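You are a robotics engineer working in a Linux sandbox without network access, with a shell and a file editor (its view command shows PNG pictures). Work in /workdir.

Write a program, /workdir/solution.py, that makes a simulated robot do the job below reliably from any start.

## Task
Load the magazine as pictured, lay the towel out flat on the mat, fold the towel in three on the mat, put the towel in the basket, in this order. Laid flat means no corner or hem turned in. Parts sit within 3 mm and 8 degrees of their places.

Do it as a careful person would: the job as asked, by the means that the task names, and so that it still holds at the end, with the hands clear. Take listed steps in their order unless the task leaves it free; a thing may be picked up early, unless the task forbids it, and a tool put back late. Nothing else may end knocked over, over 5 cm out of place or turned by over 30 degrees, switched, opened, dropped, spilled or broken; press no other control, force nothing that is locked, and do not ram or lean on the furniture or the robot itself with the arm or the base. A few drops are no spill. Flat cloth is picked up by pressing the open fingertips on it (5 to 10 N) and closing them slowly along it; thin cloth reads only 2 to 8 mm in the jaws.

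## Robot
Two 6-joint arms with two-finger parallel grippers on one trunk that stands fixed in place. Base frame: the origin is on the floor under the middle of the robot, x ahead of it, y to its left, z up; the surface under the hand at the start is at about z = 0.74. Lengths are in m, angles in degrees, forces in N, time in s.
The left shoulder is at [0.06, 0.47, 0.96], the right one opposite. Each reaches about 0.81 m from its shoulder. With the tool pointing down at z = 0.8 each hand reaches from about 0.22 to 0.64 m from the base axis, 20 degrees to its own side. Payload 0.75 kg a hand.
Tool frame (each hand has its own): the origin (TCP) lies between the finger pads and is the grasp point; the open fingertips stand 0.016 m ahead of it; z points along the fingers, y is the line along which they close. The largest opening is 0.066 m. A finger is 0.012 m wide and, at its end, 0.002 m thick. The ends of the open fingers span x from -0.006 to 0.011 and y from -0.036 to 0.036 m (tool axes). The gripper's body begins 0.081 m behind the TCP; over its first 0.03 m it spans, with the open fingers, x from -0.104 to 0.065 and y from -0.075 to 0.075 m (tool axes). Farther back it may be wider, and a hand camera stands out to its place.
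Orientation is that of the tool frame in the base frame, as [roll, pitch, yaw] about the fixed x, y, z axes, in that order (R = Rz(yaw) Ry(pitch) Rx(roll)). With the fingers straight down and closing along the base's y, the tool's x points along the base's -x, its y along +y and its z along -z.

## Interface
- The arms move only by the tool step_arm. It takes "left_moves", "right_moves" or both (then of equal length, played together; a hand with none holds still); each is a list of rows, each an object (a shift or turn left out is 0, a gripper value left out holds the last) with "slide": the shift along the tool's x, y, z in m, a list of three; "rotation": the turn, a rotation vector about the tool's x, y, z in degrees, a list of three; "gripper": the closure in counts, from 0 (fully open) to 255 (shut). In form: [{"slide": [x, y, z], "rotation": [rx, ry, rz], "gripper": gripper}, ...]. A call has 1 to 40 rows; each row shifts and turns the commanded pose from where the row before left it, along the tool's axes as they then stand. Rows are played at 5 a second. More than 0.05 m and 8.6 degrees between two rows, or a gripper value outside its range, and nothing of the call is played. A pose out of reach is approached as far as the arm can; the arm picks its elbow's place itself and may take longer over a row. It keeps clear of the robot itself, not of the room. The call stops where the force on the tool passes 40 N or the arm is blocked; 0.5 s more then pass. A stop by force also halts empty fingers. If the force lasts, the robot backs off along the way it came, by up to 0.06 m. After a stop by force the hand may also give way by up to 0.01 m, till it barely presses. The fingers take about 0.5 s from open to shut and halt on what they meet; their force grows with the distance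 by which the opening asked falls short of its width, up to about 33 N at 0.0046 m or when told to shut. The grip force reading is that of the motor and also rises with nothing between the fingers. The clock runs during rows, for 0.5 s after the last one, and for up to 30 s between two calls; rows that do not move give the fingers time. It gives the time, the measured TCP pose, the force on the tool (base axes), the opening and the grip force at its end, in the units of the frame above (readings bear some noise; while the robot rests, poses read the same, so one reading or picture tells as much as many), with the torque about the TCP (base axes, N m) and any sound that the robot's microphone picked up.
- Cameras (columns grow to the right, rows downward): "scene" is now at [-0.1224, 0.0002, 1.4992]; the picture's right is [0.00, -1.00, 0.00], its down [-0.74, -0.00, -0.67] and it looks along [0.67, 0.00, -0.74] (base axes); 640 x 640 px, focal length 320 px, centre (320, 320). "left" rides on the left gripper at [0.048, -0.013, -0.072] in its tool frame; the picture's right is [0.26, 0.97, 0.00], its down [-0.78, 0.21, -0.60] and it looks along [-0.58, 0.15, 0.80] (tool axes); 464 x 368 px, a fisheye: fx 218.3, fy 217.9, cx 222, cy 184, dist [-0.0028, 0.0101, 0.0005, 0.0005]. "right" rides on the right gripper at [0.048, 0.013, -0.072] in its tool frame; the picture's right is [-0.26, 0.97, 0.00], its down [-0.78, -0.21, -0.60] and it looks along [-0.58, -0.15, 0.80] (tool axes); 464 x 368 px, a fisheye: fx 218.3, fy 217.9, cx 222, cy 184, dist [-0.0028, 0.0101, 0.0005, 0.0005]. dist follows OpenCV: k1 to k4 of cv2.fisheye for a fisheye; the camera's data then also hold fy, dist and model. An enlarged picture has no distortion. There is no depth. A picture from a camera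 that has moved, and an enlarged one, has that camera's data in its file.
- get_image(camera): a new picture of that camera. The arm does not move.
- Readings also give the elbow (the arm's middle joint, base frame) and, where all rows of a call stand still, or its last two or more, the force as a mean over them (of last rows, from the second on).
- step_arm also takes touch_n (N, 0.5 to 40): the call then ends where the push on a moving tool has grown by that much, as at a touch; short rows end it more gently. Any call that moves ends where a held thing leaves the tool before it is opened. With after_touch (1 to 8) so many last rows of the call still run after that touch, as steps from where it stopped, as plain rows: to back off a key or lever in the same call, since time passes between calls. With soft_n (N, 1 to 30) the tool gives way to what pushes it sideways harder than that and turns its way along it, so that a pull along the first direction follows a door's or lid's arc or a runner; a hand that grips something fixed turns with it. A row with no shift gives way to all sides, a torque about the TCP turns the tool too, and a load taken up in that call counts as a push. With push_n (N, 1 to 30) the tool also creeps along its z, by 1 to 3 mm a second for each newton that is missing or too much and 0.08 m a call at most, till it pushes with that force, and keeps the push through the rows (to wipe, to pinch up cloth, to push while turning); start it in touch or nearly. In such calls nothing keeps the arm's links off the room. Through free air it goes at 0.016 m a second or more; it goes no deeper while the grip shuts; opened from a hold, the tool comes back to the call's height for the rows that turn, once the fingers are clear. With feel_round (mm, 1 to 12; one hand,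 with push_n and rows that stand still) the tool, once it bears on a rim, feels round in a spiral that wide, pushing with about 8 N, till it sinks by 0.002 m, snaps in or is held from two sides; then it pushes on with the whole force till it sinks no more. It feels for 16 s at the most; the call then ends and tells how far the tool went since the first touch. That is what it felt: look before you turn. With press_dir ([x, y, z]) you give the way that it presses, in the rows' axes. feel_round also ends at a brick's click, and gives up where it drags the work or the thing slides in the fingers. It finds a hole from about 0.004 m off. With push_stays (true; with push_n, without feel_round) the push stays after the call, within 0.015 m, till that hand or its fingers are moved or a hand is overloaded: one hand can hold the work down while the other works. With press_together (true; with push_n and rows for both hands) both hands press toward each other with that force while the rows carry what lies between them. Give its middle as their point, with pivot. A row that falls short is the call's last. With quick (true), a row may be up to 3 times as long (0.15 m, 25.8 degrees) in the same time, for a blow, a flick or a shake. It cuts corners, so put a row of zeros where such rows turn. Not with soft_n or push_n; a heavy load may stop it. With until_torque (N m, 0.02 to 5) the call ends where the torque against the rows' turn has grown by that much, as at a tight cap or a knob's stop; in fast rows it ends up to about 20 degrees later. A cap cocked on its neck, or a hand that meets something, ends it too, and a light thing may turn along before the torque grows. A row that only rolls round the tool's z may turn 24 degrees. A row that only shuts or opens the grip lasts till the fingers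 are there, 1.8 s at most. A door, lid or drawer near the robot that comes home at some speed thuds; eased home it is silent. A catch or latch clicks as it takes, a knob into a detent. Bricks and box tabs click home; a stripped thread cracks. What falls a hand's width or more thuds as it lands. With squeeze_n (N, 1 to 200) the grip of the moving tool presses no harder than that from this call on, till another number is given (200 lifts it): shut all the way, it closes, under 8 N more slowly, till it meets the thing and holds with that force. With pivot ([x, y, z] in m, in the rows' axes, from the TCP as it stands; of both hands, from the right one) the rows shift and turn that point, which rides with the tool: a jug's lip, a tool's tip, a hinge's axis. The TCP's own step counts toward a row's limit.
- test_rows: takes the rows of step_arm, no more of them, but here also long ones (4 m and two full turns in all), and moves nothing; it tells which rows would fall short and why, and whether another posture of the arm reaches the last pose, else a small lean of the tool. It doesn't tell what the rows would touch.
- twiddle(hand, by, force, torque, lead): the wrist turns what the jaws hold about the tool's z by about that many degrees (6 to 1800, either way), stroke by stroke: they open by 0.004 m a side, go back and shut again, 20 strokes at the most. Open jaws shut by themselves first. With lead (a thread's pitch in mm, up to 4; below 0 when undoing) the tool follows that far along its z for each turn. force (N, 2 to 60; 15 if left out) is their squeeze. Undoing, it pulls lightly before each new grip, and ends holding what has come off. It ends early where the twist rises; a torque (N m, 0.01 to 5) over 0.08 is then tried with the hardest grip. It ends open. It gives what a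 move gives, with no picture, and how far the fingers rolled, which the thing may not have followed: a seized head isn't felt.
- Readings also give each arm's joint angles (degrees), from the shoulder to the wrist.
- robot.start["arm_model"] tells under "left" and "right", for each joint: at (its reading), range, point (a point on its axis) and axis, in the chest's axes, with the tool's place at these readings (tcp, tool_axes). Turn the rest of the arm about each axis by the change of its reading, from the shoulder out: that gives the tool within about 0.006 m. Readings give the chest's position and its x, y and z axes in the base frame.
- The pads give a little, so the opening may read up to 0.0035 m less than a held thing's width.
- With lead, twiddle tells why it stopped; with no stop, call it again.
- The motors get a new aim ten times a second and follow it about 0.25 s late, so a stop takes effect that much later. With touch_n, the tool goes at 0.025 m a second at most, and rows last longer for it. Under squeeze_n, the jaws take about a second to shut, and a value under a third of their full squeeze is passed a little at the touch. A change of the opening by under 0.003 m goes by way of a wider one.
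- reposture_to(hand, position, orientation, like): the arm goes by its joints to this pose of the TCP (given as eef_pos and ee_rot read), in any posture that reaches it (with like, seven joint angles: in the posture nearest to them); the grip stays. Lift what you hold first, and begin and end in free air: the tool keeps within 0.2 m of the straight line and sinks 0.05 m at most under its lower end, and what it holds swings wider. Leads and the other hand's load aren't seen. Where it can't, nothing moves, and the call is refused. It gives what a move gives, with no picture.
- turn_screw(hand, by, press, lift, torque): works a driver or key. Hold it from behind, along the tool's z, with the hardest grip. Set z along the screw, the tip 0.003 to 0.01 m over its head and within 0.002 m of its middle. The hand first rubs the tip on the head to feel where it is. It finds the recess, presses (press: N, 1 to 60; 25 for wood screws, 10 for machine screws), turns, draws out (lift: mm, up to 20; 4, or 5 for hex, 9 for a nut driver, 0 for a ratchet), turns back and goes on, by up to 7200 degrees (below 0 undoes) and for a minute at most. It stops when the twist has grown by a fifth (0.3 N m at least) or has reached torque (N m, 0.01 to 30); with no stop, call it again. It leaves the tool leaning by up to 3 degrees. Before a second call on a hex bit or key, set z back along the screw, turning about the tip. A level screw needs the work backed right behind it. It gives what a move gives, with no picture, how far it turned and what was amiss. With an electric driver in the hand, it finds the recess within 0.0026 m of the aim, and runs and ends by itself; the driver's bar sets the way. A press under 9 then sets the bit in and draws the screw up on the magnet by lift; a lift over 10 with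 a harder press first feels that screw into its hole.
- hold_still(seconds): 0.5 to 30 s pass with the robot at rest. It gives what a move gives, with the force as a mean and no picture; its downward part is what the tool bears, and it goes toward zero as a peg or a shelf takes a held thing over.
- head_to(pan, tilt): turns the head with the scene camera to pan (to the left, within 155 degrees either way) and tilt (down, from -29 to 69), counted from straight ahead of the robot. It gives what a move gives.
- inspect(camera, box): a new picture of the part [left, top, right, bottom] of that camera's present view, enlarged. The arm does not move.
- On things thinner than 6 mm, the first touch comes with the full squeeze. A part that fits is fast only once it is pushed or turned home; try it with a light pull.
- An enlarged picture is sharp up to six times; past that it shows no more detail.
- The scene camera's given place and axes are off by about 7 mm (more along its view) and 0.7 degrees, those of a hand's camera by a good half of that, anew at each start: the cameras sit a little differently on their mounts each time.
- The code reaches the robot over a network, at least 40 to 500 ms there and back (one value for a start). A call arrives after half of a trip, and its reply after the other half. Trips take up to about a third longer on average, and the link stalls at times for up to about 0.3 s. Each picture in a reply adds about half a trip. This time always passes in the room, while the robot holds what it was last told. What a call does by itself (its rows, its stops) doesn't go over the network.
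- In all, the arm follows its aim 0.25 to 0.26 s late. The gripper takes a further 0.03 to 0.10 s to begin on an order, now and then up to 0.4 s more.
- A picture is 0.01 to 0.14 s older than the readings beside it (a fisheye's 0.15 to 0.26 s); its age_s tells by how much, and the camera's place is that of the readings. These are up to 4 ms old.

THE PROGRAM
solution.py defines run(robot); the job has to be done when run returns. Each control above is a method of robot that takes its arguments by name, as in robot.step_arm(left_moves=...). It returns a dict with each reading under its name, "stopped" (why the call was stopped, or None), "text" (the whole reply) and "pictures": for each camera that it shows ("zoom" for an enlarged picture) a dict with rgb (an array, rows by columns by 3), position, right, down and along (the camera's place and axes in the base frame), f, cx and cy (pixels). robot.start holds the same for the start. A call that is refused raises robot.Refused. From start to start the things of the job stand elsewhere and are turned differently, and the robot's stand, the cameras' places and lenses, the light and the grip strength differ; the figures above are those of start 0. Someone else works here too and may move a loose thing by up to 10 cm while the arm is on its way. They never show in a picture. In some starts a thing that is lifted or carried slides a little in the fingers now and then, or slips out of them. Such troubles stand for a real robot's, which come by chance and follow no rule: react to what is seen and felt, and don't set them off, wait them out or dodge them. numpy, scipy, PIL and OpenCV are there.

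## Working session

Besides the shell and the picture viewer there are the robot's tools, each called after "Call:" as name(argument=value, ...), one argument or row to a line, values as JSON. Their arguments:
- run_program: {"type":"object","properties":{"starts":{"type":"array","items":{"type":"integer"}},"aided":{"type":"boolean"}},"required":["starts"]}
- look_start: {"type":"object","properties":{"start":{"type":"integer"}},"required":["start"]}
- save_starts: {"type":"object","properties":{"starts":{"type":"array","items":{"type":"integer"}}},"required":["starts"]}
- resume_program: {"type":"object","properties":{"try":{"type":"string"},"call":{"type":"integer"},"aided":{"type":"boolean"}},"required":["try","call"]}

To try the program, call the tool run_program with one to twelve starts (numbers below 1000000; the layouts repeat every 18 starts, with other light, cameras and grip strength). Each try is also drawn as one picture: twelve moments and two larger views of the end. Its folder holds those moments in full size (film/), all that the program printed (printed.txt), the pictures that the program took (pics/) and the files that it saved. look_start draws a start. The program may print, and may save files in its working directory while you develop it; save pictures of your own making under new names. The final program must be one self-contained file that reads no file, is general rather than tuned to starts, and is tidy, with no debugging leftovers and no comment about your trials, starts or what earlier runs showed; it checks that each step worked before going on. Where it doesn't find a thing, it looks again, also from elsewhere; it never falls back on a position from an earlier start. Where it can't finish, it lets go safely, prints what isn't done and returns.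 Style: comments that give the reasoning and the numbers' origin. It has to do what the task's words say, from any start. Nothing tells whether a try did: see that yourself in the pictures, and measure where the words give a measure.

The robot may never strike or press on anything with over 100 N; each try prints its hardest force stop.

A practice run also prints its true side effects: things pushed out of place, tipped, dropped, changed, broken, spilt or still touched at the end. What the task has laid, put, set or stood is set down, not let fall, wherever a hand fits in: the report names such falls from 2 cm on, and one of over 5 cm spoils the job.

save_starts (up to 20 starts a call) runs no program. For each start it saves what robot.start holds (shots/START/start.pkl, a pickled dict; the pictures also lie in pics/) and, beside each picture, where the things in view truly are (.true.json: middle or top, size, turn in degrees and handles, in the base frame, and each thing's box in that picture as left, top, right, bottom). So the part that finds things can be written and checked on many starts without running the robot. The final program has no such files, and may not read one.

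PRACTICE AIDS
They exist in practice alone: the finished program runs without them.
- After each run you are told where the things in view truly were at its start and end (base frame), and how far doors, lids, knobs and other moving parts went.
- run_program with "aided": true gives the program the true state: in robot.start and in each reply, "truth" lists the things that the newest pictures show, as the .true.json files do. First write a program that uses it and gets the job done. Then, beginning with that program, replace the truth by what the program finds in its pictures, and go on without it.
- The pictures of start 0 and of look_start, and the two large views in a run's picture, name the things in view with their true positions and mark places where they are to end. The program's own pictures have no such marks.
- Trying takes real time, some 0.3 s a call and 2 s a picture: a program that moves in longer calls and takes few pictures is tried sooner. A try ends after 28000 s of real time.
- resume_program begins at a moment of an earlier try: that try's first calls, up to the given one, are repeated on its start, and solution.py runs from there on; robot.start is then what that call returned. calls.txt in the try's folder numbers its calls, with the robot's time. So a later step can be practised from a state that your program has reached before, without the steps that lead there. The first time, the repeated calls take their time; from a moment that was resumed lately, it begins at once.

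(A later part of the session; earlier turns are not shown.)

```bash
cd /workdir && cat src/a_geometry.py src/b_arm.py
```

```text
import re

import cv2
import numpy as np
from scipy import ndimage
from scipy.optimize import least_squares
from scipy.spatial.distance import cdist
from scipy.spatial.transform import Rotation

# ----------------------------------------------------------------------------
# Geometry and cameras
# ----------------------------------------------------------------------------

TABLE_Z = 0.740                 # the task gives the working surface's height
MAT_Z = TABLE_Z + 0.004         # the mat is a 4 mm sheet ...
MAT_SIDE = 0.36                 # ... and square, which makes it the calibration target
UP = np.array([0.0, 0.0, 1.0])
DOWN = np.diag([-1.0, 1.0, -1.0])   # fingers straight down, closing along the base's y


class Trouble(Exception):
    """A step could not be done or did not work."""


class OutOfReach(Trouble):
    """The arm has no posture for a pose."""


def norm(v, axis=-1):
    return np.linalg.norm(v, axis=axis)


def unit(v):
    v = np.asarray(v, float)
    return v / np.maximum(norm(v), 1e-12)[..., None]


def at_height(p, z):
    return np.array([p[0], p[1], z])


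def raised(pose, height):
    return pose[0] + height * UP, pose[1]


def heading(v):
    """Direction of a vector on the table, in degrees."""
    return np.degrees(np.arctan2(v[1], v[0]))


def direction(angle):
    return np.array([np.cos(np.radians(angle)), np.sin(np.radians(angle)), 0.0])


def wrap(angle, period=360):
    return (angle + period / 2) % period - period / 2


def turn(vector):
    """Rotation matrix of a rotation vector in radians."""
    return cv2.Rodrigues(np.asarray(vector, float))[0]


def turn_vector(R):
    return Rotation.from_matrix(R).as_rotvec()


def rot_y(a):
    c, s = np.cos(a), np.sin(a)
    return np.array([[c, 0, s], [0, 1, 0], [-s, 0, c]])


def rot_z(a):
    c, s = np.cos(a), np.sin(a)
    return np.array([[c, -s, 0], [s, c, 0], [0, 0, 1]])


def pointing(yaw, lean=0.0):
    """Tool axes with level jaws: the hand's camera looks towards `yaw`, and the
    fingers lean from straight down towards that side by `lean` (degrees)."""
    return rot_z(np.radians(yaw)) @ rot_y(np.radians(-lean)) @ DOWN


def yaw_of(R):
    """The yaw that tool axes have when their fingers are swung straight down."""
    return heading(R[:, 1] - R[2, 1] / (R[2, 2] - 1) * R[:, 2]) - 90


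def sample(image, pixels):
    """Bilinear samples of an image at any array of (column, row); 0 outside."""
    flat = pixels.reshape(-1, 2).astype(np.float32)
    count = len(flat)
    grid = np.vstack([flat, np.zeros((1024 - count % 1024, 2), np.float32)]).reshape(-1, 1024, 2)
    out = cv2.remap(image, grid, None, cv2.INTER_LINEAR)
    return out.reshape(-1, *image.shape[2:])[:count].reshape(pixels.shape[:-1] + image.shape[2:])


def blur(image, sigma):
    return cv2.GaussianBlur(image.astype(np.float32), (0, 0), sigma)


def disc(radius):
    return cv2.getStructuringElement(cv2.MORPH_ELLIPSE, (2 * radius + 1, 2 * radius + 1))


def outlines(mask):
    found = cv2.findContours(mask.astype(np.uint8), cv2.RETR_EXTERNAL, cv2.CHAIN_APPROX_NONE)[0]
    return [c[:, 0] for c in sorted(found, key=cv2.contourArea, reverse=True)]


def robust(residuals):
    """Residuals whose squares sum to the Cauchy loss, so that outliers count little."""
    return np.sign(residuals) * np.sqrt(np.log1p(residuals ** 2))


class View:
    """A picture with its camera: place p, axes R (columns: right, down, along) and lens."""

    def __init__(self, picture):
        self.rgb = np.asarray(picture["rgb"], np.uint8)
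        self.p = np.array(picture["position"], float)
        u, _, vt = np.linalg.svd(np.array([picture[k] for k in ("right", "down", "along")], float).T)
        self.R = u @ vt
        self.f = np.array([picture["f"], picture.get("fy", picture["f"])], float)
        # The given centre counts from the picture's corner, arrays from the first pixel's middle.
        self.c = np.array([picture["cx"], picture["cy"]], float) - 0.5
        self.dist = picture["dist"] if picture.get("model") == "fisheye" else None

    def _stretch(self, angle):
        k, s = self.dist, angle * angle
        return 1 + s * (k[0] + s * (k[1] + s * (k[2] + s * k[3])))

    def project(self, points):
        q = (np.asarray(points, float) - self.p) @ self.R
        if self.dist is None:
            return self.c + self.f * q[..., :2] / np.maximum(q[..., 2:], 1e-4)
        r = np.maximum(norm(q[..., :2]), 1e-9)
        angle = np.arctan2(r, q[..., 2])
        return self.c + self.f * q[..., :2] * (angle * self._stretch(angle) / r)[..., None]

    def bearings(self, pixels):
        """Unit rays through pixels, in the camera's own axes."""
        m = (np.asarray(pixels, float) - self.c) / self.f
        if self.dist is None:
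            return unit(np.concatenate([m, np.ones_like(m[..., :1])], -1))
        r = np.maximum(norm(m), 1e-9)
        angle = r
        for _ in range(6):
            angle = r / self._stretch(angle)
        return np.concatenate([m * (np.sin(angle) / r)[..., None], np.cos(angle)[..., None]], -1)

    def rays(self, pixels):
        return self.bearings(pixels) @ self.R.T

    def on_plane(self, pixels, z):
        """Where the rays through pixels meet the level plane at height z."""
        d = self.rays(pixels)
        return self.p + d * ((z - self.p[2]) / d[..., 2])[..., None]

    def inside(self, pixels, margin=0):
        size = np.array(self.rgb.shape[1::-1])
        return np.all((pixels >= margin) & (pixels <= size - 1 - margin), axis=-1)


class Plan:
    """A square grid on a level plane, for redrawing a picture as seen from above."""

    def __init__(self, centre, half, cell):
        self.cell = cell
        self.size = int(round(2 * half / cell)) + 1
        self.origin = np.array([centre[0] - half, centre[1] - half])

    def points(self, cells, z):
        cells = np.asarray(cells, float)
        return np.concatenate([self.origin + cells * self.cell, np.full_like(cells[..., :1], z)], -1)

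    def cells(self, points):
        return (np.asarray(points, float)[..., :2] - self.origin) / self.cell

    def grid(self, z):
        return self.points(np.dstack(np.meshgrid(np.arange(self.size), np.arange(self.size))), z)

    def draw(self, view, z, image=None):
        pixels = view.project(self.grid(z)).astype(np.float32)
        return cv2.remap(view.rgb if image is None else image, pixels, None, cv2.INTER_LINEAR)


class Rectangle:
    """A level rectangle: its middle, the heading of its first side and both side lengths."""

    def __init__(self, centre, yaw, size):
        self.centre, self.yaw, self.size = np.array(centre, float), yaw, np.array(size, float)
        self.axes = np.array([direction(yaw), direction(yaw + 90)])

    def point(self, local):
        return self.centre + np.asarray(local, float) @ self.axes

    def local(self, points):
        return (np.asarray(points, float) - self.centre) @ self.axes.T

    def corners(self):
        return self.point(np.array([[1, 1], [1, -1], [-1, -1], [-1, 1]]) * self.size / 2)

    def outside(self, points):
        """How far points lie outside the rectangle; below 0 inside."""
        return np.max(np.abs(self.local(points)) - self.size / 2, axis=-1)


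# ----------------------------------------------------------------------------
# The arms
# ----------------------------------------------------------------------------

# All poses below are those of the point between the finger ends. In the tool's axes the
# ends stand 0.016 ahead of the TCP and span x from -0.006 to 0.011 (robot's data).
FINGER_END = np.array([0.0025, 0.0, 0.016])
CAMERA_MOUNT = np.array([0.0483, -0.0128, -0.0724])     # the left hand's; the right's is mirrored
MAX_OPENING = 0.066
ROW_TIME = 0.2


class Arm:
    """Kinematics of one arm, and the errors that lie between its readings and its true pose.

    Joint angles are in radians and signed alike for both arms, so that the tool's axes are
    Rz(a0) Ry(a1 + a2) Rz(a3) Ry(a4) Rz(a5).
    """

    def __init__(self, name, start):
        model = start["arm_model"][name]
        used = [0, 1, 3, 4, 5, 6]           # the model's third joint is a fixed dummy
        self.name, self.side = name, 1 if name == "left" else -1
        self.signs = np.array([-self.side, 1, 1, -self.side, 1, -self.side])
        self.limits = np.sort(np.radians(np.array(model["range"])[used]) * self.signs[:, None], axis=1)
        shoulder, elbow, wrist = (np.array(model["point"][j]) for j in (1, 3, 5))
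        self.shoulder = shoulder + start["chest position"]
        self.upper, self.fore = norm(elbow - shoulder), norm(wrist - elbow)
        self.hand = norm(np.array(model["tcp"]) - wrist)
        # The upper arm is cranked: it leans further than the shoulder's angle says.
        forward = direction(self.signs[0] * model["at"][0])
        self.crank = (np.arctan2((elbow - shoulder) @ forward, (elbow - shoulder)[2])
                      - np.radians(model["at"][1]))
        # Stay 12 degrees short of the stretched elbow, where small errors have no answer.
        self.limits[2, 0] = self.crank + np.radians(12)
        self.offsets = np.zeros(6)          # true minus read joint angles
        self.shift = np.zeros(3)            # the shoulder's error in the mat's frame
        self.mount = np.zeros(6)            # the camera's error on its mount (shift, turn)
        # The TCP's reading is about a millimetre off the place that is given for the camera
        # on its mount; it is brought into line with that.
        self.bias, self.camera = np.zeros(3), View(start["pictures"][name])
        self.read(start)
        self.bias = self.tcp[0] + self.tcp[1] @ (CAMERA_MOUNT * [1, self.side, 1]) - self.camera.p
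        self.read(start)
        # From here on this is the camera in the tool's axes.
        self.camera.p, self.camera.R = CAMERA_MOUNT * [1, self.side, 1] - FINGER_END, self.tcp[1].T @ self.camera.R
        self.command = self.chain(self.joints)[:2]      # the pose that the rows build on
        self.goal = self.joints + self.offsets          # the true joints last aimed for
        self.drift = np.zeros(6)            # the way each joint last moved, -1 to 1
        self.trim = np.zeros(6)             # what fine positioning has added to the command

    def read(self, reply):
        coarse = np.radians(np.delete(reply[self.name + "_joint angles"], 2)) * self.signs
        R = Rotation.from_euler("xyz", reply[self.name + "_ee_rot"], degrees=True).as_matrix()
        self.tcp = reply[self.name + "_eef_pos"] - self.bias, R
        # The pose is read more finely than the joints: one least-squares step carries that over.
        p, R_coarse, axes, points = self.chain(coarse)
        jacobian = np.vstack([np.cross(axes, p - points).T / 1e-4, axes.T / 1e-3, np.eye(6) / 1e-3])
        error = np.r_[(self.tcp[0] - p) / 1e-4, turn_vector(R @ R_coarse.T) / 1e-3, np.zeros(6)]
        self.joints = coarse + np.linalg.lstsq(jacobian, error, rcond=None)[0]
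        self.opening = reply[self.name + "_grip_width"]
        self.force = np.array(reply[self.name + "_contact_force"], float)

    def chain(self, a):
        """TCP, tool axes, and each joint's axis with a point on it."""
        waist = rot_z(a[0])
        fore = waist @ rot_y(a[1] + a[2])
        rolled = fore @ rot_z(a[3])
        R = rolled @ rot_y(a[4]) @ rot_z(a[5])
        elbow = self.shoulder + self.upper * (waist @ rot_y(a[1] + self.crank))[:, 2]
        wrist = elbow + self.fore * fore[:, 2]
        axes = np.array([UP, waist[:, 1], waist[:, 1], fore[:, 2], rolled[:, 1], R[:, 2]])
        points = np.array([self.shoulder, self.shoulder, elbow, wrist, wrist, wrist])
        return wrist + self.hand * R[:, 2], R, axes, points

    def pose_of(self, true_joints):
        p, R = self.chain(true_joints)[:2]
        return p + self.shift + R @ FINGER_END, R

    def pose(self):
        """Where the finger ends truly are."""
        return self.pose_of(self.joints + self.offsets)

    def aim(self):
        """Where the finger ends were last sent."""
        return self.pose_of(self.goal)

    def solve(self, p, R, near=None):
        """True joints for a pose. The wrist's posture is the one nearest to `near`;
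        without it, the one with the forearm rolled least."""
        reach = np.asarray(p, float) - R @ FINGER_END - self.hand * R[:, 2] - self.shift - self.shoulder
        cosine = (reach @ reach - self.upper ** 2 - self.fore ** 2) / (2 * self.upper * self.fore)
        if abs(cosine) >= 1:
            raise OutOfReach("the %s arm is too short" % self.name)
        bend = np.arccos(cosine)
        lean = (np.arctan2(norm(reach[:2]), reach[2])
                - np.arctan2(self.fore * np.sin(bend), self.upper + self.fore * cosine))
        waist = np.arctan2(reach[1], reach[0])
        W = (rot_z(waist) @ rot_y(lean + bend)).T @ R
        a = np.array([waist, lean - self.crank, bend + self.crank, np.arctan2(W[1, 2], W[0, 2]),
                      np.arccos(np.clip(W[2, 2], -1, 1)), np.arctan2(W[2, 1], -W[2, 0])])
        both = a, wrap(a * [1, 1, 1, 1, -1, 1] + [0, 0, 0, np.pi, 0, np.pi], 2 * np.pi)
        if near is None:
            a = min(both, key=lambda b: abs(b[3]))
        else:
            a = min((near + wrap(b - near, 2 * np.pi) for b in both), key=lambda b: norm(b - near))
        # A few degrees are kept free for the friction allowance; the shoulder sags towards its end.
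        margin = np.radians([4, 1, 0, 4, 4, 4])
        if np.any(a - self.offsets < self.limits[:, 0] + margin) or np.any(a - self.offsets > self.limits[:, 1] - margin):
            raise OutOfReach("a joint of the %s arm is at its end" % self.name)
        return a

    def reaches(self, p, R):
        try:
            self.solve(p, R)
        except OutOfReach:
            return False
        return True

    def leaned_out(self, p, R, most=50):
        """R with the fingers leaned away from the shoulder just enough to reach p, or None.
        1 cm of reach is kept in hand for corrections."""
        outward = unit(at_height(p - self.shoulder, 0))
        for lean in range(0, most + 1, 2):
            leaned = turn(np.radians(lean) * np.cross(outward, UP)) @ R
            if self.reaches(p + 0.01 * outward, leaned):
                return leaned
        return None

    def lag(self, a, drift):
        """Command minus resting angle for joints that have moved the way `drift` says.

        A joint sags under the weight beyond it (link masses estimated from the arm's size) and
        sticks within a band that grows with that load. The degrees below are a linear fit of
        the resting errors to that torque and the direction of approach.
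        """
        p, R, axes, points = self.chain(a)
        weights = [(0.8, (points[1] + points[2]) / 2), (0.7, (points[2] + points[3]) / 2), (0.9, p - 0.13 * R[:, 2])]
        load = np.array([sum(9.81 * mass * (axes[j] @ np.cross(points[j] - centre, UP))
                             for mass, centre in weights[min(max(j, 1), 3) - 1:]) for j in range(6)])
        middle = np.array([0, -0.09, -0.34, 0, 0.05, 0]) - [0, 0.183, 0, 2.0, 0.7, 0] * load
        band = np.array([0.15, 0.5, 0.37, 0.05, 0.17, 0.15]) + [0, 0.085, 0, 0, 0, 0] * np.abs(load)
        return np.radians(middle + drift * band)

    def command_for(self, true_joints, drift):
        """The TCP command that brings the arm to rest at these joints."""
        a = true_joints - self.offsets + self.lag(true_joints, drift) + self.trim
        a[2] = max(a[2], self.crank + np.radians(9))
        return self.chain(a)[:2]

    def place_camera(self, p, R, joints, errors=None):
        """A hand camera's true place and axes from those that were read at `joints`."""
        offsets, shift, mount = errors or (self.offsets, self.shift, self.mount)
        (p0, R0), (p1, R1) = self.chain(joints)[:2], self.chain(joints + offsets)[:2]
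        change = R1 @ R0.T
        return p1 + shift + change @ (p + R @ mount[:3] - p0), change @ R @ turn(mount[3:])


def rows_between(start, end, count, opening):
    """`count` equal rows that carry the commanded pose from `start` to `end`."""
    (p0, R), (p1, R1) = start, end
    spin = turn_vector(R.T @ R1) / count
    grip = {} if opening is None else {"gripper": int(np.clip(round(255 * (1 - opening / MAX_OPENING)), 0, 255))}
    rows = []
    for _ in range(count):
        # Rounded, so that a row which is meant to stand still does.
        rows.append({"slide": (R.T @ (p1 - p0) / count).round(7).tolist(), "rotation": np.degrees(spin).round(5).tolist(), **grip})
        R = R @ turn(spin)
    return rows


class Rig:
    """The robot, moved and seen in true coordinates."""

    def __init__(self, robot):
        self.robot = robot
        self.left, self.right = Arm("left", robot.start), Arm("right", robot.start)
        self.arms = (self.left, self.right)
        self.scene = None                   # the latest whole picture of the head's camera
        self.head_fix = np.zeros(3), np.eye(3)
        self.reply = robot.start

    def other(self, arm):
        return self.right if arm is self.left else self.left

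    def take(self, reply):
        self.reply = reply
        for arm in self.arms:
            arm.read(reply)
        return reply

    # --- motion ---

    def anchor(self, arm, joints=None):
        """Make the commanded pose known again, by sending the arm to where it is, or to true joints."""
        joints, arm.trim = arm.joints + arm.offsets if joints is None else joints, np.zeros(6)
        p, R = arm.command_for(joints, np.zeros(6))
        self.take(self.robot.reposture_to(
            hand=arm.name, position=p.tolist(),
            orientation=Rotation.from_matrix(R).as_euler("xyz", degrees=True).tolist(),
            like=np.insert(np.degrees((joints - arm.offsets) * arm.signs), 2, 0).tolist()))
        arm.command, arm.goal, arm.drift = (p, R), joints, np.zeros(6)

    def leg(self, arm, start, end, count, swing):
        """True joints along one leg: a straight line, or with `swing` even turns of the joints.
        A swing's end may name, third, the joints whose posture it is to have."""
        shares = np.arange(1, count + 1) / count
        if swing:
            return [start + share * (arm.solve(*end) - start) for share in shares]
        p0, R0 = arm.pose_of(start)
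        spin = turn_vector(R0.T @ end[1])
        path = [start]
        for share in shares:
            path.append(arm.solve(p0 + share * (end[0] - p0), R0 @ turn(share * spin), path[-1]))
        return path[1:]

    def move(self, paths, speed=0.2, swing=False, opening=None, rows=0, rest=0, persist=False):
        """Take arms through their waypoints (p, R) in step; returns why it stopped, or None.

        `opening` is set at the start, or evenly along the way if each leg is to last at least
        `rows`. `rest` rows stand still at the end.
        """
        tracks = {arm: [arm.goal] for arm in paths}
        for index in range(len(next(iter(paths.values())))):
            ends = {arm: path[index] for arm, path in paths.items()}
            count = max(rows, 1)
            for arm, end in ends.items():
                start = tracks[arm][-1]
                sweep = np.abs(self.leg(arm, start, end, 1 if swing else 6, swing)[-1] - start).max()
                # 7 degrees a row keep every joint within its speed.
                count = max(count, norm(end[0] - arm.pose_of(start)[0]) / (speed * ROW_TIME), np.degrees(sweep) / 7)
            for arm, end in ends.items():
                tracks[arm] += self.leg(arm, tracks[arm][-1], end, int(np.ceil(count)), swing)
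        for arm, track in tracks.items():
            if np.abs(track[-1] - track[0]).max() > np.radians(8):
                arm.trim = np.zeros(6)      # it holds only near the place where it was found
        last = len(track) - 1

        def opened(arm, k):
            if opening is None or k > (last if rows else 1):
                return None
            return arm.opening + (opening - arm.opening) * k / last if rows else opening

        return self.play([{arm: (track[min(k, last)], opened(arm, k)) for arm, track in tracks.items()}
                          for k in range(1, last + rest + 1)], persist)

    def go(self, arm, p, R=None, **options):
        return self.move({arm: [(np.asarray(p, float), arm.aim()[1] if R is None else R)]}, **options)

    def grip(self, arm, opening, rest):
        return self.play([{arm: (arm.goal, opening)}] + [{arm: (arm.goal, None)}] * rest)

    def play(self, steps, persist=False):
        """Turn steps {arm: (true joints, opening)} into rows, with an allowance for each joint's
        friction, and play them. The robot stops whenever something slips from between the
        fingers; with `persist`, as for cloth, the rest is played all the same."""
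        arms, lines = list(steps[0]), []
        now = {arm: (arm.command, arm.goal, arm.drift) for arm in arms}
        for index, step in enumerate(steps):
            following, parts = {}, 1
            for arm, (joints, _) in step.items():
                command, goal, drift = now[arm]
                # A joint counts as having turned round after a quarter of a degree.
                drift = np.clip(drift + np.degrees(joints - goal) / 0.125, -1, 1)
                target = arm.command_for(joints, drift)
                following[arm] = target, joints, drift
                parts = max(parts, norm(target[0] - command[0]) / 0.049,
                            np.degrees(norm(turn_vector(command[1].T @ target[1]))) / 8.4)
            rows = [rows_between(now[arm][0], following[arm][0], int(np.ceil(parts)), step[arm][1]) for arm in arms]
            lines += [(index, line) for line in zip(*rows)]
            now = following
        size = int(np.ceil(len(lines) / np.ceil(len(lines) / 40)))
        for first in range(0, len(lines), size):
            call = lines[first:first + size]
            reply = self.take(self.robot.step_arm(**{arm.name + "_moves": [line[k] for _, line in call] for k, arm in enumerate(arms)}))
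            reason = reply["stopped"] or next((text for key, text in reply.items() if re.search("short|out of reach", key)), None)
            if reason:
                for arm in arms:
                    self.anchor(arm)
                slip = re.search(r"row (\d+).*left the tool", reason)
                if persist and slip:
                    index = call[min(int(slip[1]), len(call)) - 1][0]
                    return self.play(steps[index + 1:] or steps[-1:], persist)
                return reason
        for arm in arms:
            arm.command, arm.goal, arm.drift = now[arm]
            # Past a straight wrist the robot may have chosen another posture.
            if np.abs(arm.joints + arm.offsets - arm.goal).max() > np.radians(15):
                log('POSTURE',arm.name,np.degrees(arm.goal).round(),np.degrees(arm.joints).round())
                arm.goal = arm.joints + arm.offsets
        return None

    def correct(self, arm):
        """Add what each joint still lacks to its command; good while they go on the same way."""
        arm.trim += np.clip(arm.goal - arm.offsets - arm.joints, -0.01, 0.01)

    # --- pictures ---

    def _correct(self, view, arm):
        if arm is None:
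            view.p, view.R = view.p + self.head_fix[0], self.head_fix[1] @ view.R
        else:
            view.raw = view.p, view.R, arm.joints
            view.p, view.R = arm.place_camera(*view.raw)
        return view

    def look(self, arm=None):
        """A whole picture from a hand's camera, or without an arm from the head's."""
        name = arm.name if arm else "scene"
        view = self._correct(View(self.robot.get_image(camera=name)["pictures"][name]), arm)
        if arm is None:
            self.scene = view
        return view

    def enlarge(self, box, arm=None):
        reply = self.robot.inspect(camera=arm.name if arm else "scene", box=[int(round(b)) for b in box])
        return self._correct(View(reply["pictures"]["zoom"]), arm)

    def look_at(self, points):
        """The head's enlarged picture of the smallest square that shows all these points."""
        pixels = self.scene.project(points)
        low, high = pixels.min(0), pixels.max(0)
        width = self.scene.rgb.shape[1]
        half = min((high - low).max() / 2, width / 2)
        centre = np.clip((low + high) / 2, half, width - half)
        return self.enlarge([*(centre - half), *(centre + half)])

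    def look_over(self, centre, half):
        """The head's enlarged picture of a level square."""
        return self.look_at(Rectangle(centre, 0, [2 * half, 2 * half]).corners())

    def close_up(self, arm, point, radius):
        """A hand's enlarged picture of the space around a point."""
        p, R = arm.pose()
        point = R.T @ (point - p)
        half = min(arm.camera.f[0] * radius / norm(point - arm.camera.p), 150)
        centre = np.clip(arm.camera.project(point), half, np.array(arm.camera.rgb.shape[1::-1]) - half)
        return self.enlarge([*(centre - half), *(centre + half)], arm)
```

```bash
cd /workdir && cat src/c_calibration.py; cat src/z_main.py
```

```text
# ----------------------------------------------------------------------------
# Calibration on the mat
# ----------------------------------------------------------------------------

def mat_region(view, seeds):
    """Pixels of the mat's colour that hang together with the seed points, or None."""
    image = blur(view.rgb, 0.8)
    pixels = view.project(seeds)
    pixels = pixels[view.inside(pixels, 2)]
    r, g, b = sample(image, pixels).T
    greenish = (g > 1.03 * r) & (g > 0.88 * b) & (g > 60)
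    if greenish.sum() < 5:
        return None
    # Colours are compared with the seeds' in logarithms, which cancels light and colour cast.
    ratio = np.log(image + 4) - np.log(np.median(sample(image, pixels[greenish]), axis=0) + 4)
    light = ratio.mean(2)
    alike = (np.abs(light) < 0.25) & (norm(ratio - light[..., None]) < 0.06)
    count, labels = cv2.connectedComponents(cv2.morphologyEx(alike.astype(np.uint8), cv2.MORPH_OPEN, disc(1)))
    hits = np.bincount(labels[tuple(np.round(pixels).astype(int).T[::-1])], minlength=count)
    hits[0] = 0
    return np.isin(labels, np.flatnonzero(hits >= max(3, 0.1 * hits.max()))) if hits.max() >= 3 else None


def mat_edge_bearings(view, mat):
    """Rays to the places where the mat borders on the table, to a fraction of a pixel."""
    steps = np.linspace(-0.13, 0.13, 9)
    region = mat_region(view, mat.point([[a, b] for a in steps for b in steps]))
    if region is None:
        return np.zeros((0, 3))
    pixels = np.vstack(outlines(region)).astype(float)
    soft = blur(region, 2)
    outward = -unit(sample(np.dstack([cv2.Sobel(soft, -1, 1, 0), cv2.Sobel(soft, -1, 0, 1)]), pixels))
    along = np.arange(-4, 6.01, 0.25)
    profile = sample(blur(view.rgb, 0.8), pixels[:, None] + along[:, None] * outward[:, None])
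    inner, outer = profile[:, :5].mean(1), profile[:, -5:].mean(1)
    # The table is a darker grey; black fingers or the red towel only hide the edge.
    table = (outer[:, 1] > 0.3 * inner[:, 1]) & (outer[:, 1] < 0.85 * inner[:, 1]) & (outer[:, 0] < 1.25 * outer[:, 1])
    slope = profile[:, :-2, 1] - profile[:, 2:, 1]
    weight = np.maximum(slope - 0.5 * slope.max(1, keepdims=True), 0) ** 2
    offset = weight @ along[1:-1] / (weight.sum(1) + 1e-9)
    return view.bearings((pixels + offset[:, None] * outward)[table][::3])


def off_the_sides(bearings, p, R, mat):
    """Angle of each ray from each of the mat's four sides, for a camera at p, R."""
    corners = mat.corners() - p
    return bearings @ R.T @ unit(np.cross(corners, np.roll(corners, -1, 0))).T


def fit_camera_to_mat(view, mat):
    """The camera pose that lays the seen edges on the mat's sides: (p, R, rays, their sides)."""
    bearings = mat_edge_bearings(view, mat)
    if len(bearings) < 40:
        return None

    def misses(x):
        return off_the_sides(bearings, view.p + x[:3], turn(x[3:]) @ view.R, mat) * view.f[0]

    x, every = np.zeros(6), np.arange(len(bearings))
    for tolerance in (20, 10, 5, 2, 1, 0.5):            # pixels
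        sides = np.abs(misses(x)).argmin(1)
        x = least_squares(lambda x: np.r_[0.5 * robust(misses(x)[every, sides] / tolerance), x[:3] / 0.02, x[3:] / 0.07],
                          x, method="lm").x
    good = np.abs(misses(x)[every, sides]) < 0.8
    if good.mean() < 0.6 or np.sum(np.bincount(sides[good], minlength=4) >= 8) < 3:
        return None
    return view.p + x[:3], turn(x[3:]) @ view.R, bearings[good], sides[good]


def find_mat(view):
    """The mat in a picture of the head's camera, as a rectangle, or None."""
    plan = Plan([0.55, 0.0], 0.55, 0.005)
    top = blur(plan.draw(view, MAT_Z), 1) + 4
    r, g, b = np.moveaxis(top, 2, 0)
    # The mat is the largest patch that is both greener and lighter than the table, and plain.
    green = np.clip(np.log(g * g / (r * b)), -0.3, 0.3) + 0.3 * np.log(np.minimum(g, 150))
    rough = np.minimum(np.abs(cv2.Laplacian(np.log(g), -1)), 0.1)
    side = int(0.3 / plan.cell)
    score = cv2.blur(green - 5 * rough, (side, side), borderType=cv2.BORDER_CONSTANT)
    centre = plan.points(cv2.minMaxLoc(score)[3], MAT_Z)
    steps = np.linspace(-0.1, 0.1, 7)
    region = mat_region(view, centre + [[a, b, 0] for a in steps for b in steps])
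    if region is None:
        return None
    middle, size, yaw = cv2.minAreaRect(view.on_plane(outlines(region)[0], MAT_Z)[:, :2].astype(np.float32))
    if np.abs(np.array(size) - MAT_SIDE).max() > 0.04:
        return None
    return Rectangle(at_height(middle, MAT_Z), wrap(yaw, 90), [MAT_SIDE, MAT_SIDE])


def calibrate_head(rig):
    """Find the mat and correct the head's camera so that it shows a level square of the
    right size. From here on the mat defines the coordinates."""
    for pan, tilt in ((0, 52), (-8, 46), (8, 58)):
        rig.take(rig.robot.head_to(pan=pan, tilt=tilt))
        mat = find_mat(rig.look())
        if mat is None:
            continue
        view = rig.look_over(mat.centre, 0.22)
        fit = fit_camera_to_mat(view, mat)
        if fit is not None:
            rig.head_fix = fit[0] - view.p, fit[1] @ view.R.T
            rig.look()
            return mat
    raise Trouble("the mat was not found")


def finger_end_bearings(view, arm):
    """Rays to the short near edge of each finger's end, seen dark against the mat, with the
    edges' places in the tool's axes. The end is 12 mm wide and 2 mm thick (robot's data)."""
    green = blur(view.rgb[..., 1], 0.7)
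    threshold = (np.percentile(green, 80) + np.percentile(green, 10)) / 2
    fine = cv2.resize(green, None, fx=4, fy=4, interpolation=cv2.INTER_CUBIC)
    pixels = (np.vstack(outlines(fine < threshold)) + 0.5) / 4 - 0.5
    tcp, R = arm.tcp
    eye, rays = R.T @ (view.raw[0] - tcp), view.bearings(pixels) @ (R.T @ view.raw[1]).T
    points = eye + rays * ((FINGER_END[2] - eye[2]) / rays[:, 2])[:, None]
    found = []
    for sign in (-1, 1):
        edge = FINGER_END + [0.0058, sign * (arm.opening / 2 + 0.001), 0]
        near = np.flatnonzero((np.abs(points[:, 1] - edge[1]) < 0.011) & (np.abs(points[:, 0] - edge[0]) < 0.016))
        if len(near) == 0:
            return []
        top = near[points[near, 0] > points[near, 0].max() - 0.0004]
        if np.ptp(points[top, 1]) > 0.004:
            return []
        middle = [points[top, 0].mean(), (points[top, 1].min() + points[top, 1].max()) / 2, FINGER_END[2]]
        found.append((unit(view.raw[1].T @ R @ (middle - eye)), view.raw[1].T @ (tcp + R @ edge - view.raw[0])))
    return found


def calibrate_arm(rig, arm, mat):
    """Fit the joints' offsets and the camera's mount to views of the mat and of the fingers."""
    s = arm.side
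    sightings, fingers = [], []

    def sight():
        view = rig.look(arm)
        fit = fit_camera_to_mat(view, mat)
        if fit is not None:
            sightings.append((view.raw, fit[2], fit[3]))

    def misses(x):
        errors = x[:6], x[6:9], x[9:]
        parts = [off_the_sides(rays, *arm.place_camera(*raw, errors), mat)[np.arange(len(rays)), sides] * 218
                 for raw, rays, sides in sightings]
        return parts, [(unit(turn(x[12:]).T @ (edge - x[9:12])) - ray) * 218 for ray, edge in fingers]

    def solve():
        # The priors are the sizes of the errors that the robot's data give.
        spread = np.r_[np.radians([2, 1.5, 1.5, 4, 4, 4]), 0.008, 0.008, 0.002, [0.005] * 3, [0.008] * 3]
        x = np.r_[arm.offsets, arm.shift, arm.mount]
        for tolerance in (5, 0.5):
            def residuals(x):
                edges, ends = misses(x)
                return np.concatenate([0.5 * robust(e / tolerance) for e in edges] + [e / 0.1 for e in ends] + [x / spread])
            x = least_squares(residuals, x, method="lm").x
        arm.goal = arm.goal + x[:6] - arm.offsets
        arm.offsets, arm.shift, arm.mount = x[:6], x[6:9], x[9:]
        return np.median(np.abs(np.concatenate(misses(x)[0])))

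    # Stations over the robot's half of the mat, clear of the card behind it. They spread over
    # reach, height and the turn of the wrist: x and y from the mat's middle, z, yaw, lean, roll.
    stations = [(-0.14, 0.08, 0.87, -10, 0, 0), (-0.08, 0.06, 0.80, -30, 0, 0), (-0.10, 0.05, 0.97, 20, 5, 12),
                (-0.08, 0.24, 0.98, -75, -5, -10), (-0.03, 0.22, 0.90, -85, 0, 0), (-0.19, 0.12, 0.90, -15, 15, -12),
                (-0.12, 0.14, 1.02, -50, -12, 10), (-0.08, 0.12, 0.89, -110, 0, 0), (-0.14, 0.2, 1.05, -30, 5, 0),
                (-0.12, 0.1, 0.94, 40, 0, 0)]
    for x, y, z, yaw, lean, roll in stations:
        p = at_height(mat.centre + [x, s * y, 0], z)
        R = arm.leaned_out(p, pointing(s * yaw, lean) @ turn([np.radians(s * roll), 0, 0]))
        if R is None:
            continue
        rig.go(arm, p, R, swing=True, speed=0.25, opening=0.05, rest=2)
        if z > 0.85:
            sight()
        else:
            # Low over the mat, both finger ends stand out against it.
            for opening in (0.06, 0.025):
                rig.grip(arm, opening, rest=3)
                fingers += finger_end_bearings(rig.enlarge([110, 60, 334, 284], arm), arm)
        if len(sightings) >= 7:
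            break
    if len(sightings) < 4 or len(fingers) < 2 or solve() > 0.6:
        raise Trouble("the %s arm could not be calibrated" % arm.name)


def parked(arm):
    """A pose high up at the side, where an arm hides nothing of the table from the head."""
    return np.array([0.22, arm.side * 0.57, 1.08]), pointing(0)


def park(rig, *arms):
    rig.move({arm: [parked(arm)] for arm in arms}, swing=True, speed=0.25)


def calibrate(rig):
    for arm in rig.arms:
        rig.anchor(arm)
    park(rig, *rig.arms)
    mat = calibrate_head(rig)
    for arm in rig.arms:
        calibrate_arm(rig, arm, mat)
        park(rig, arm)
    return mat


# ----------------------------------------------------------------------------
# The whole job
# ----------------------------------------------------------------------------

STEPS = {"loaded": "load the magazine", "flat": "lay the towel flat",
         "folded": "fold the towel in three", "stowed": "put the towel in the basket"}


def attempt(robot, step, *arguments):
    """Do a step; if it gives up, say why. Returns whether it came to its end."""
    try:
        step(*arguments)
    except (Trouble, robot.Refused) as reason:
        print("Giving up, as %s." % reason)
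        return False
    return True


def run(robot):
    rig, done = Rig(robot), []
    try:
        room = Room(rig, calibrate(rig))
    except (Trouble, robot.Refused) as reason:
        print("Giving up, as %s." % reason)
    else:
        loader, laundry = Loader(rig, room), Laundry(rig, room)
        loaded = attempt(robot, loader.run)
        # The towel does not depend on the magazine, so it is done in any case.
        if not attempt(robot, laundry.run, done):
            attempt(robot, laundry.give_up_hold)
        done += ["loaded"] * loaded
        attempt(robot, withdraw, rig, room, *rig.arms)
    missing = [text for step, text in STEPS.items() if step not in done]
    print("Not done: %s." % "; ".join(missing) if missing else "All four steps are done.")
```

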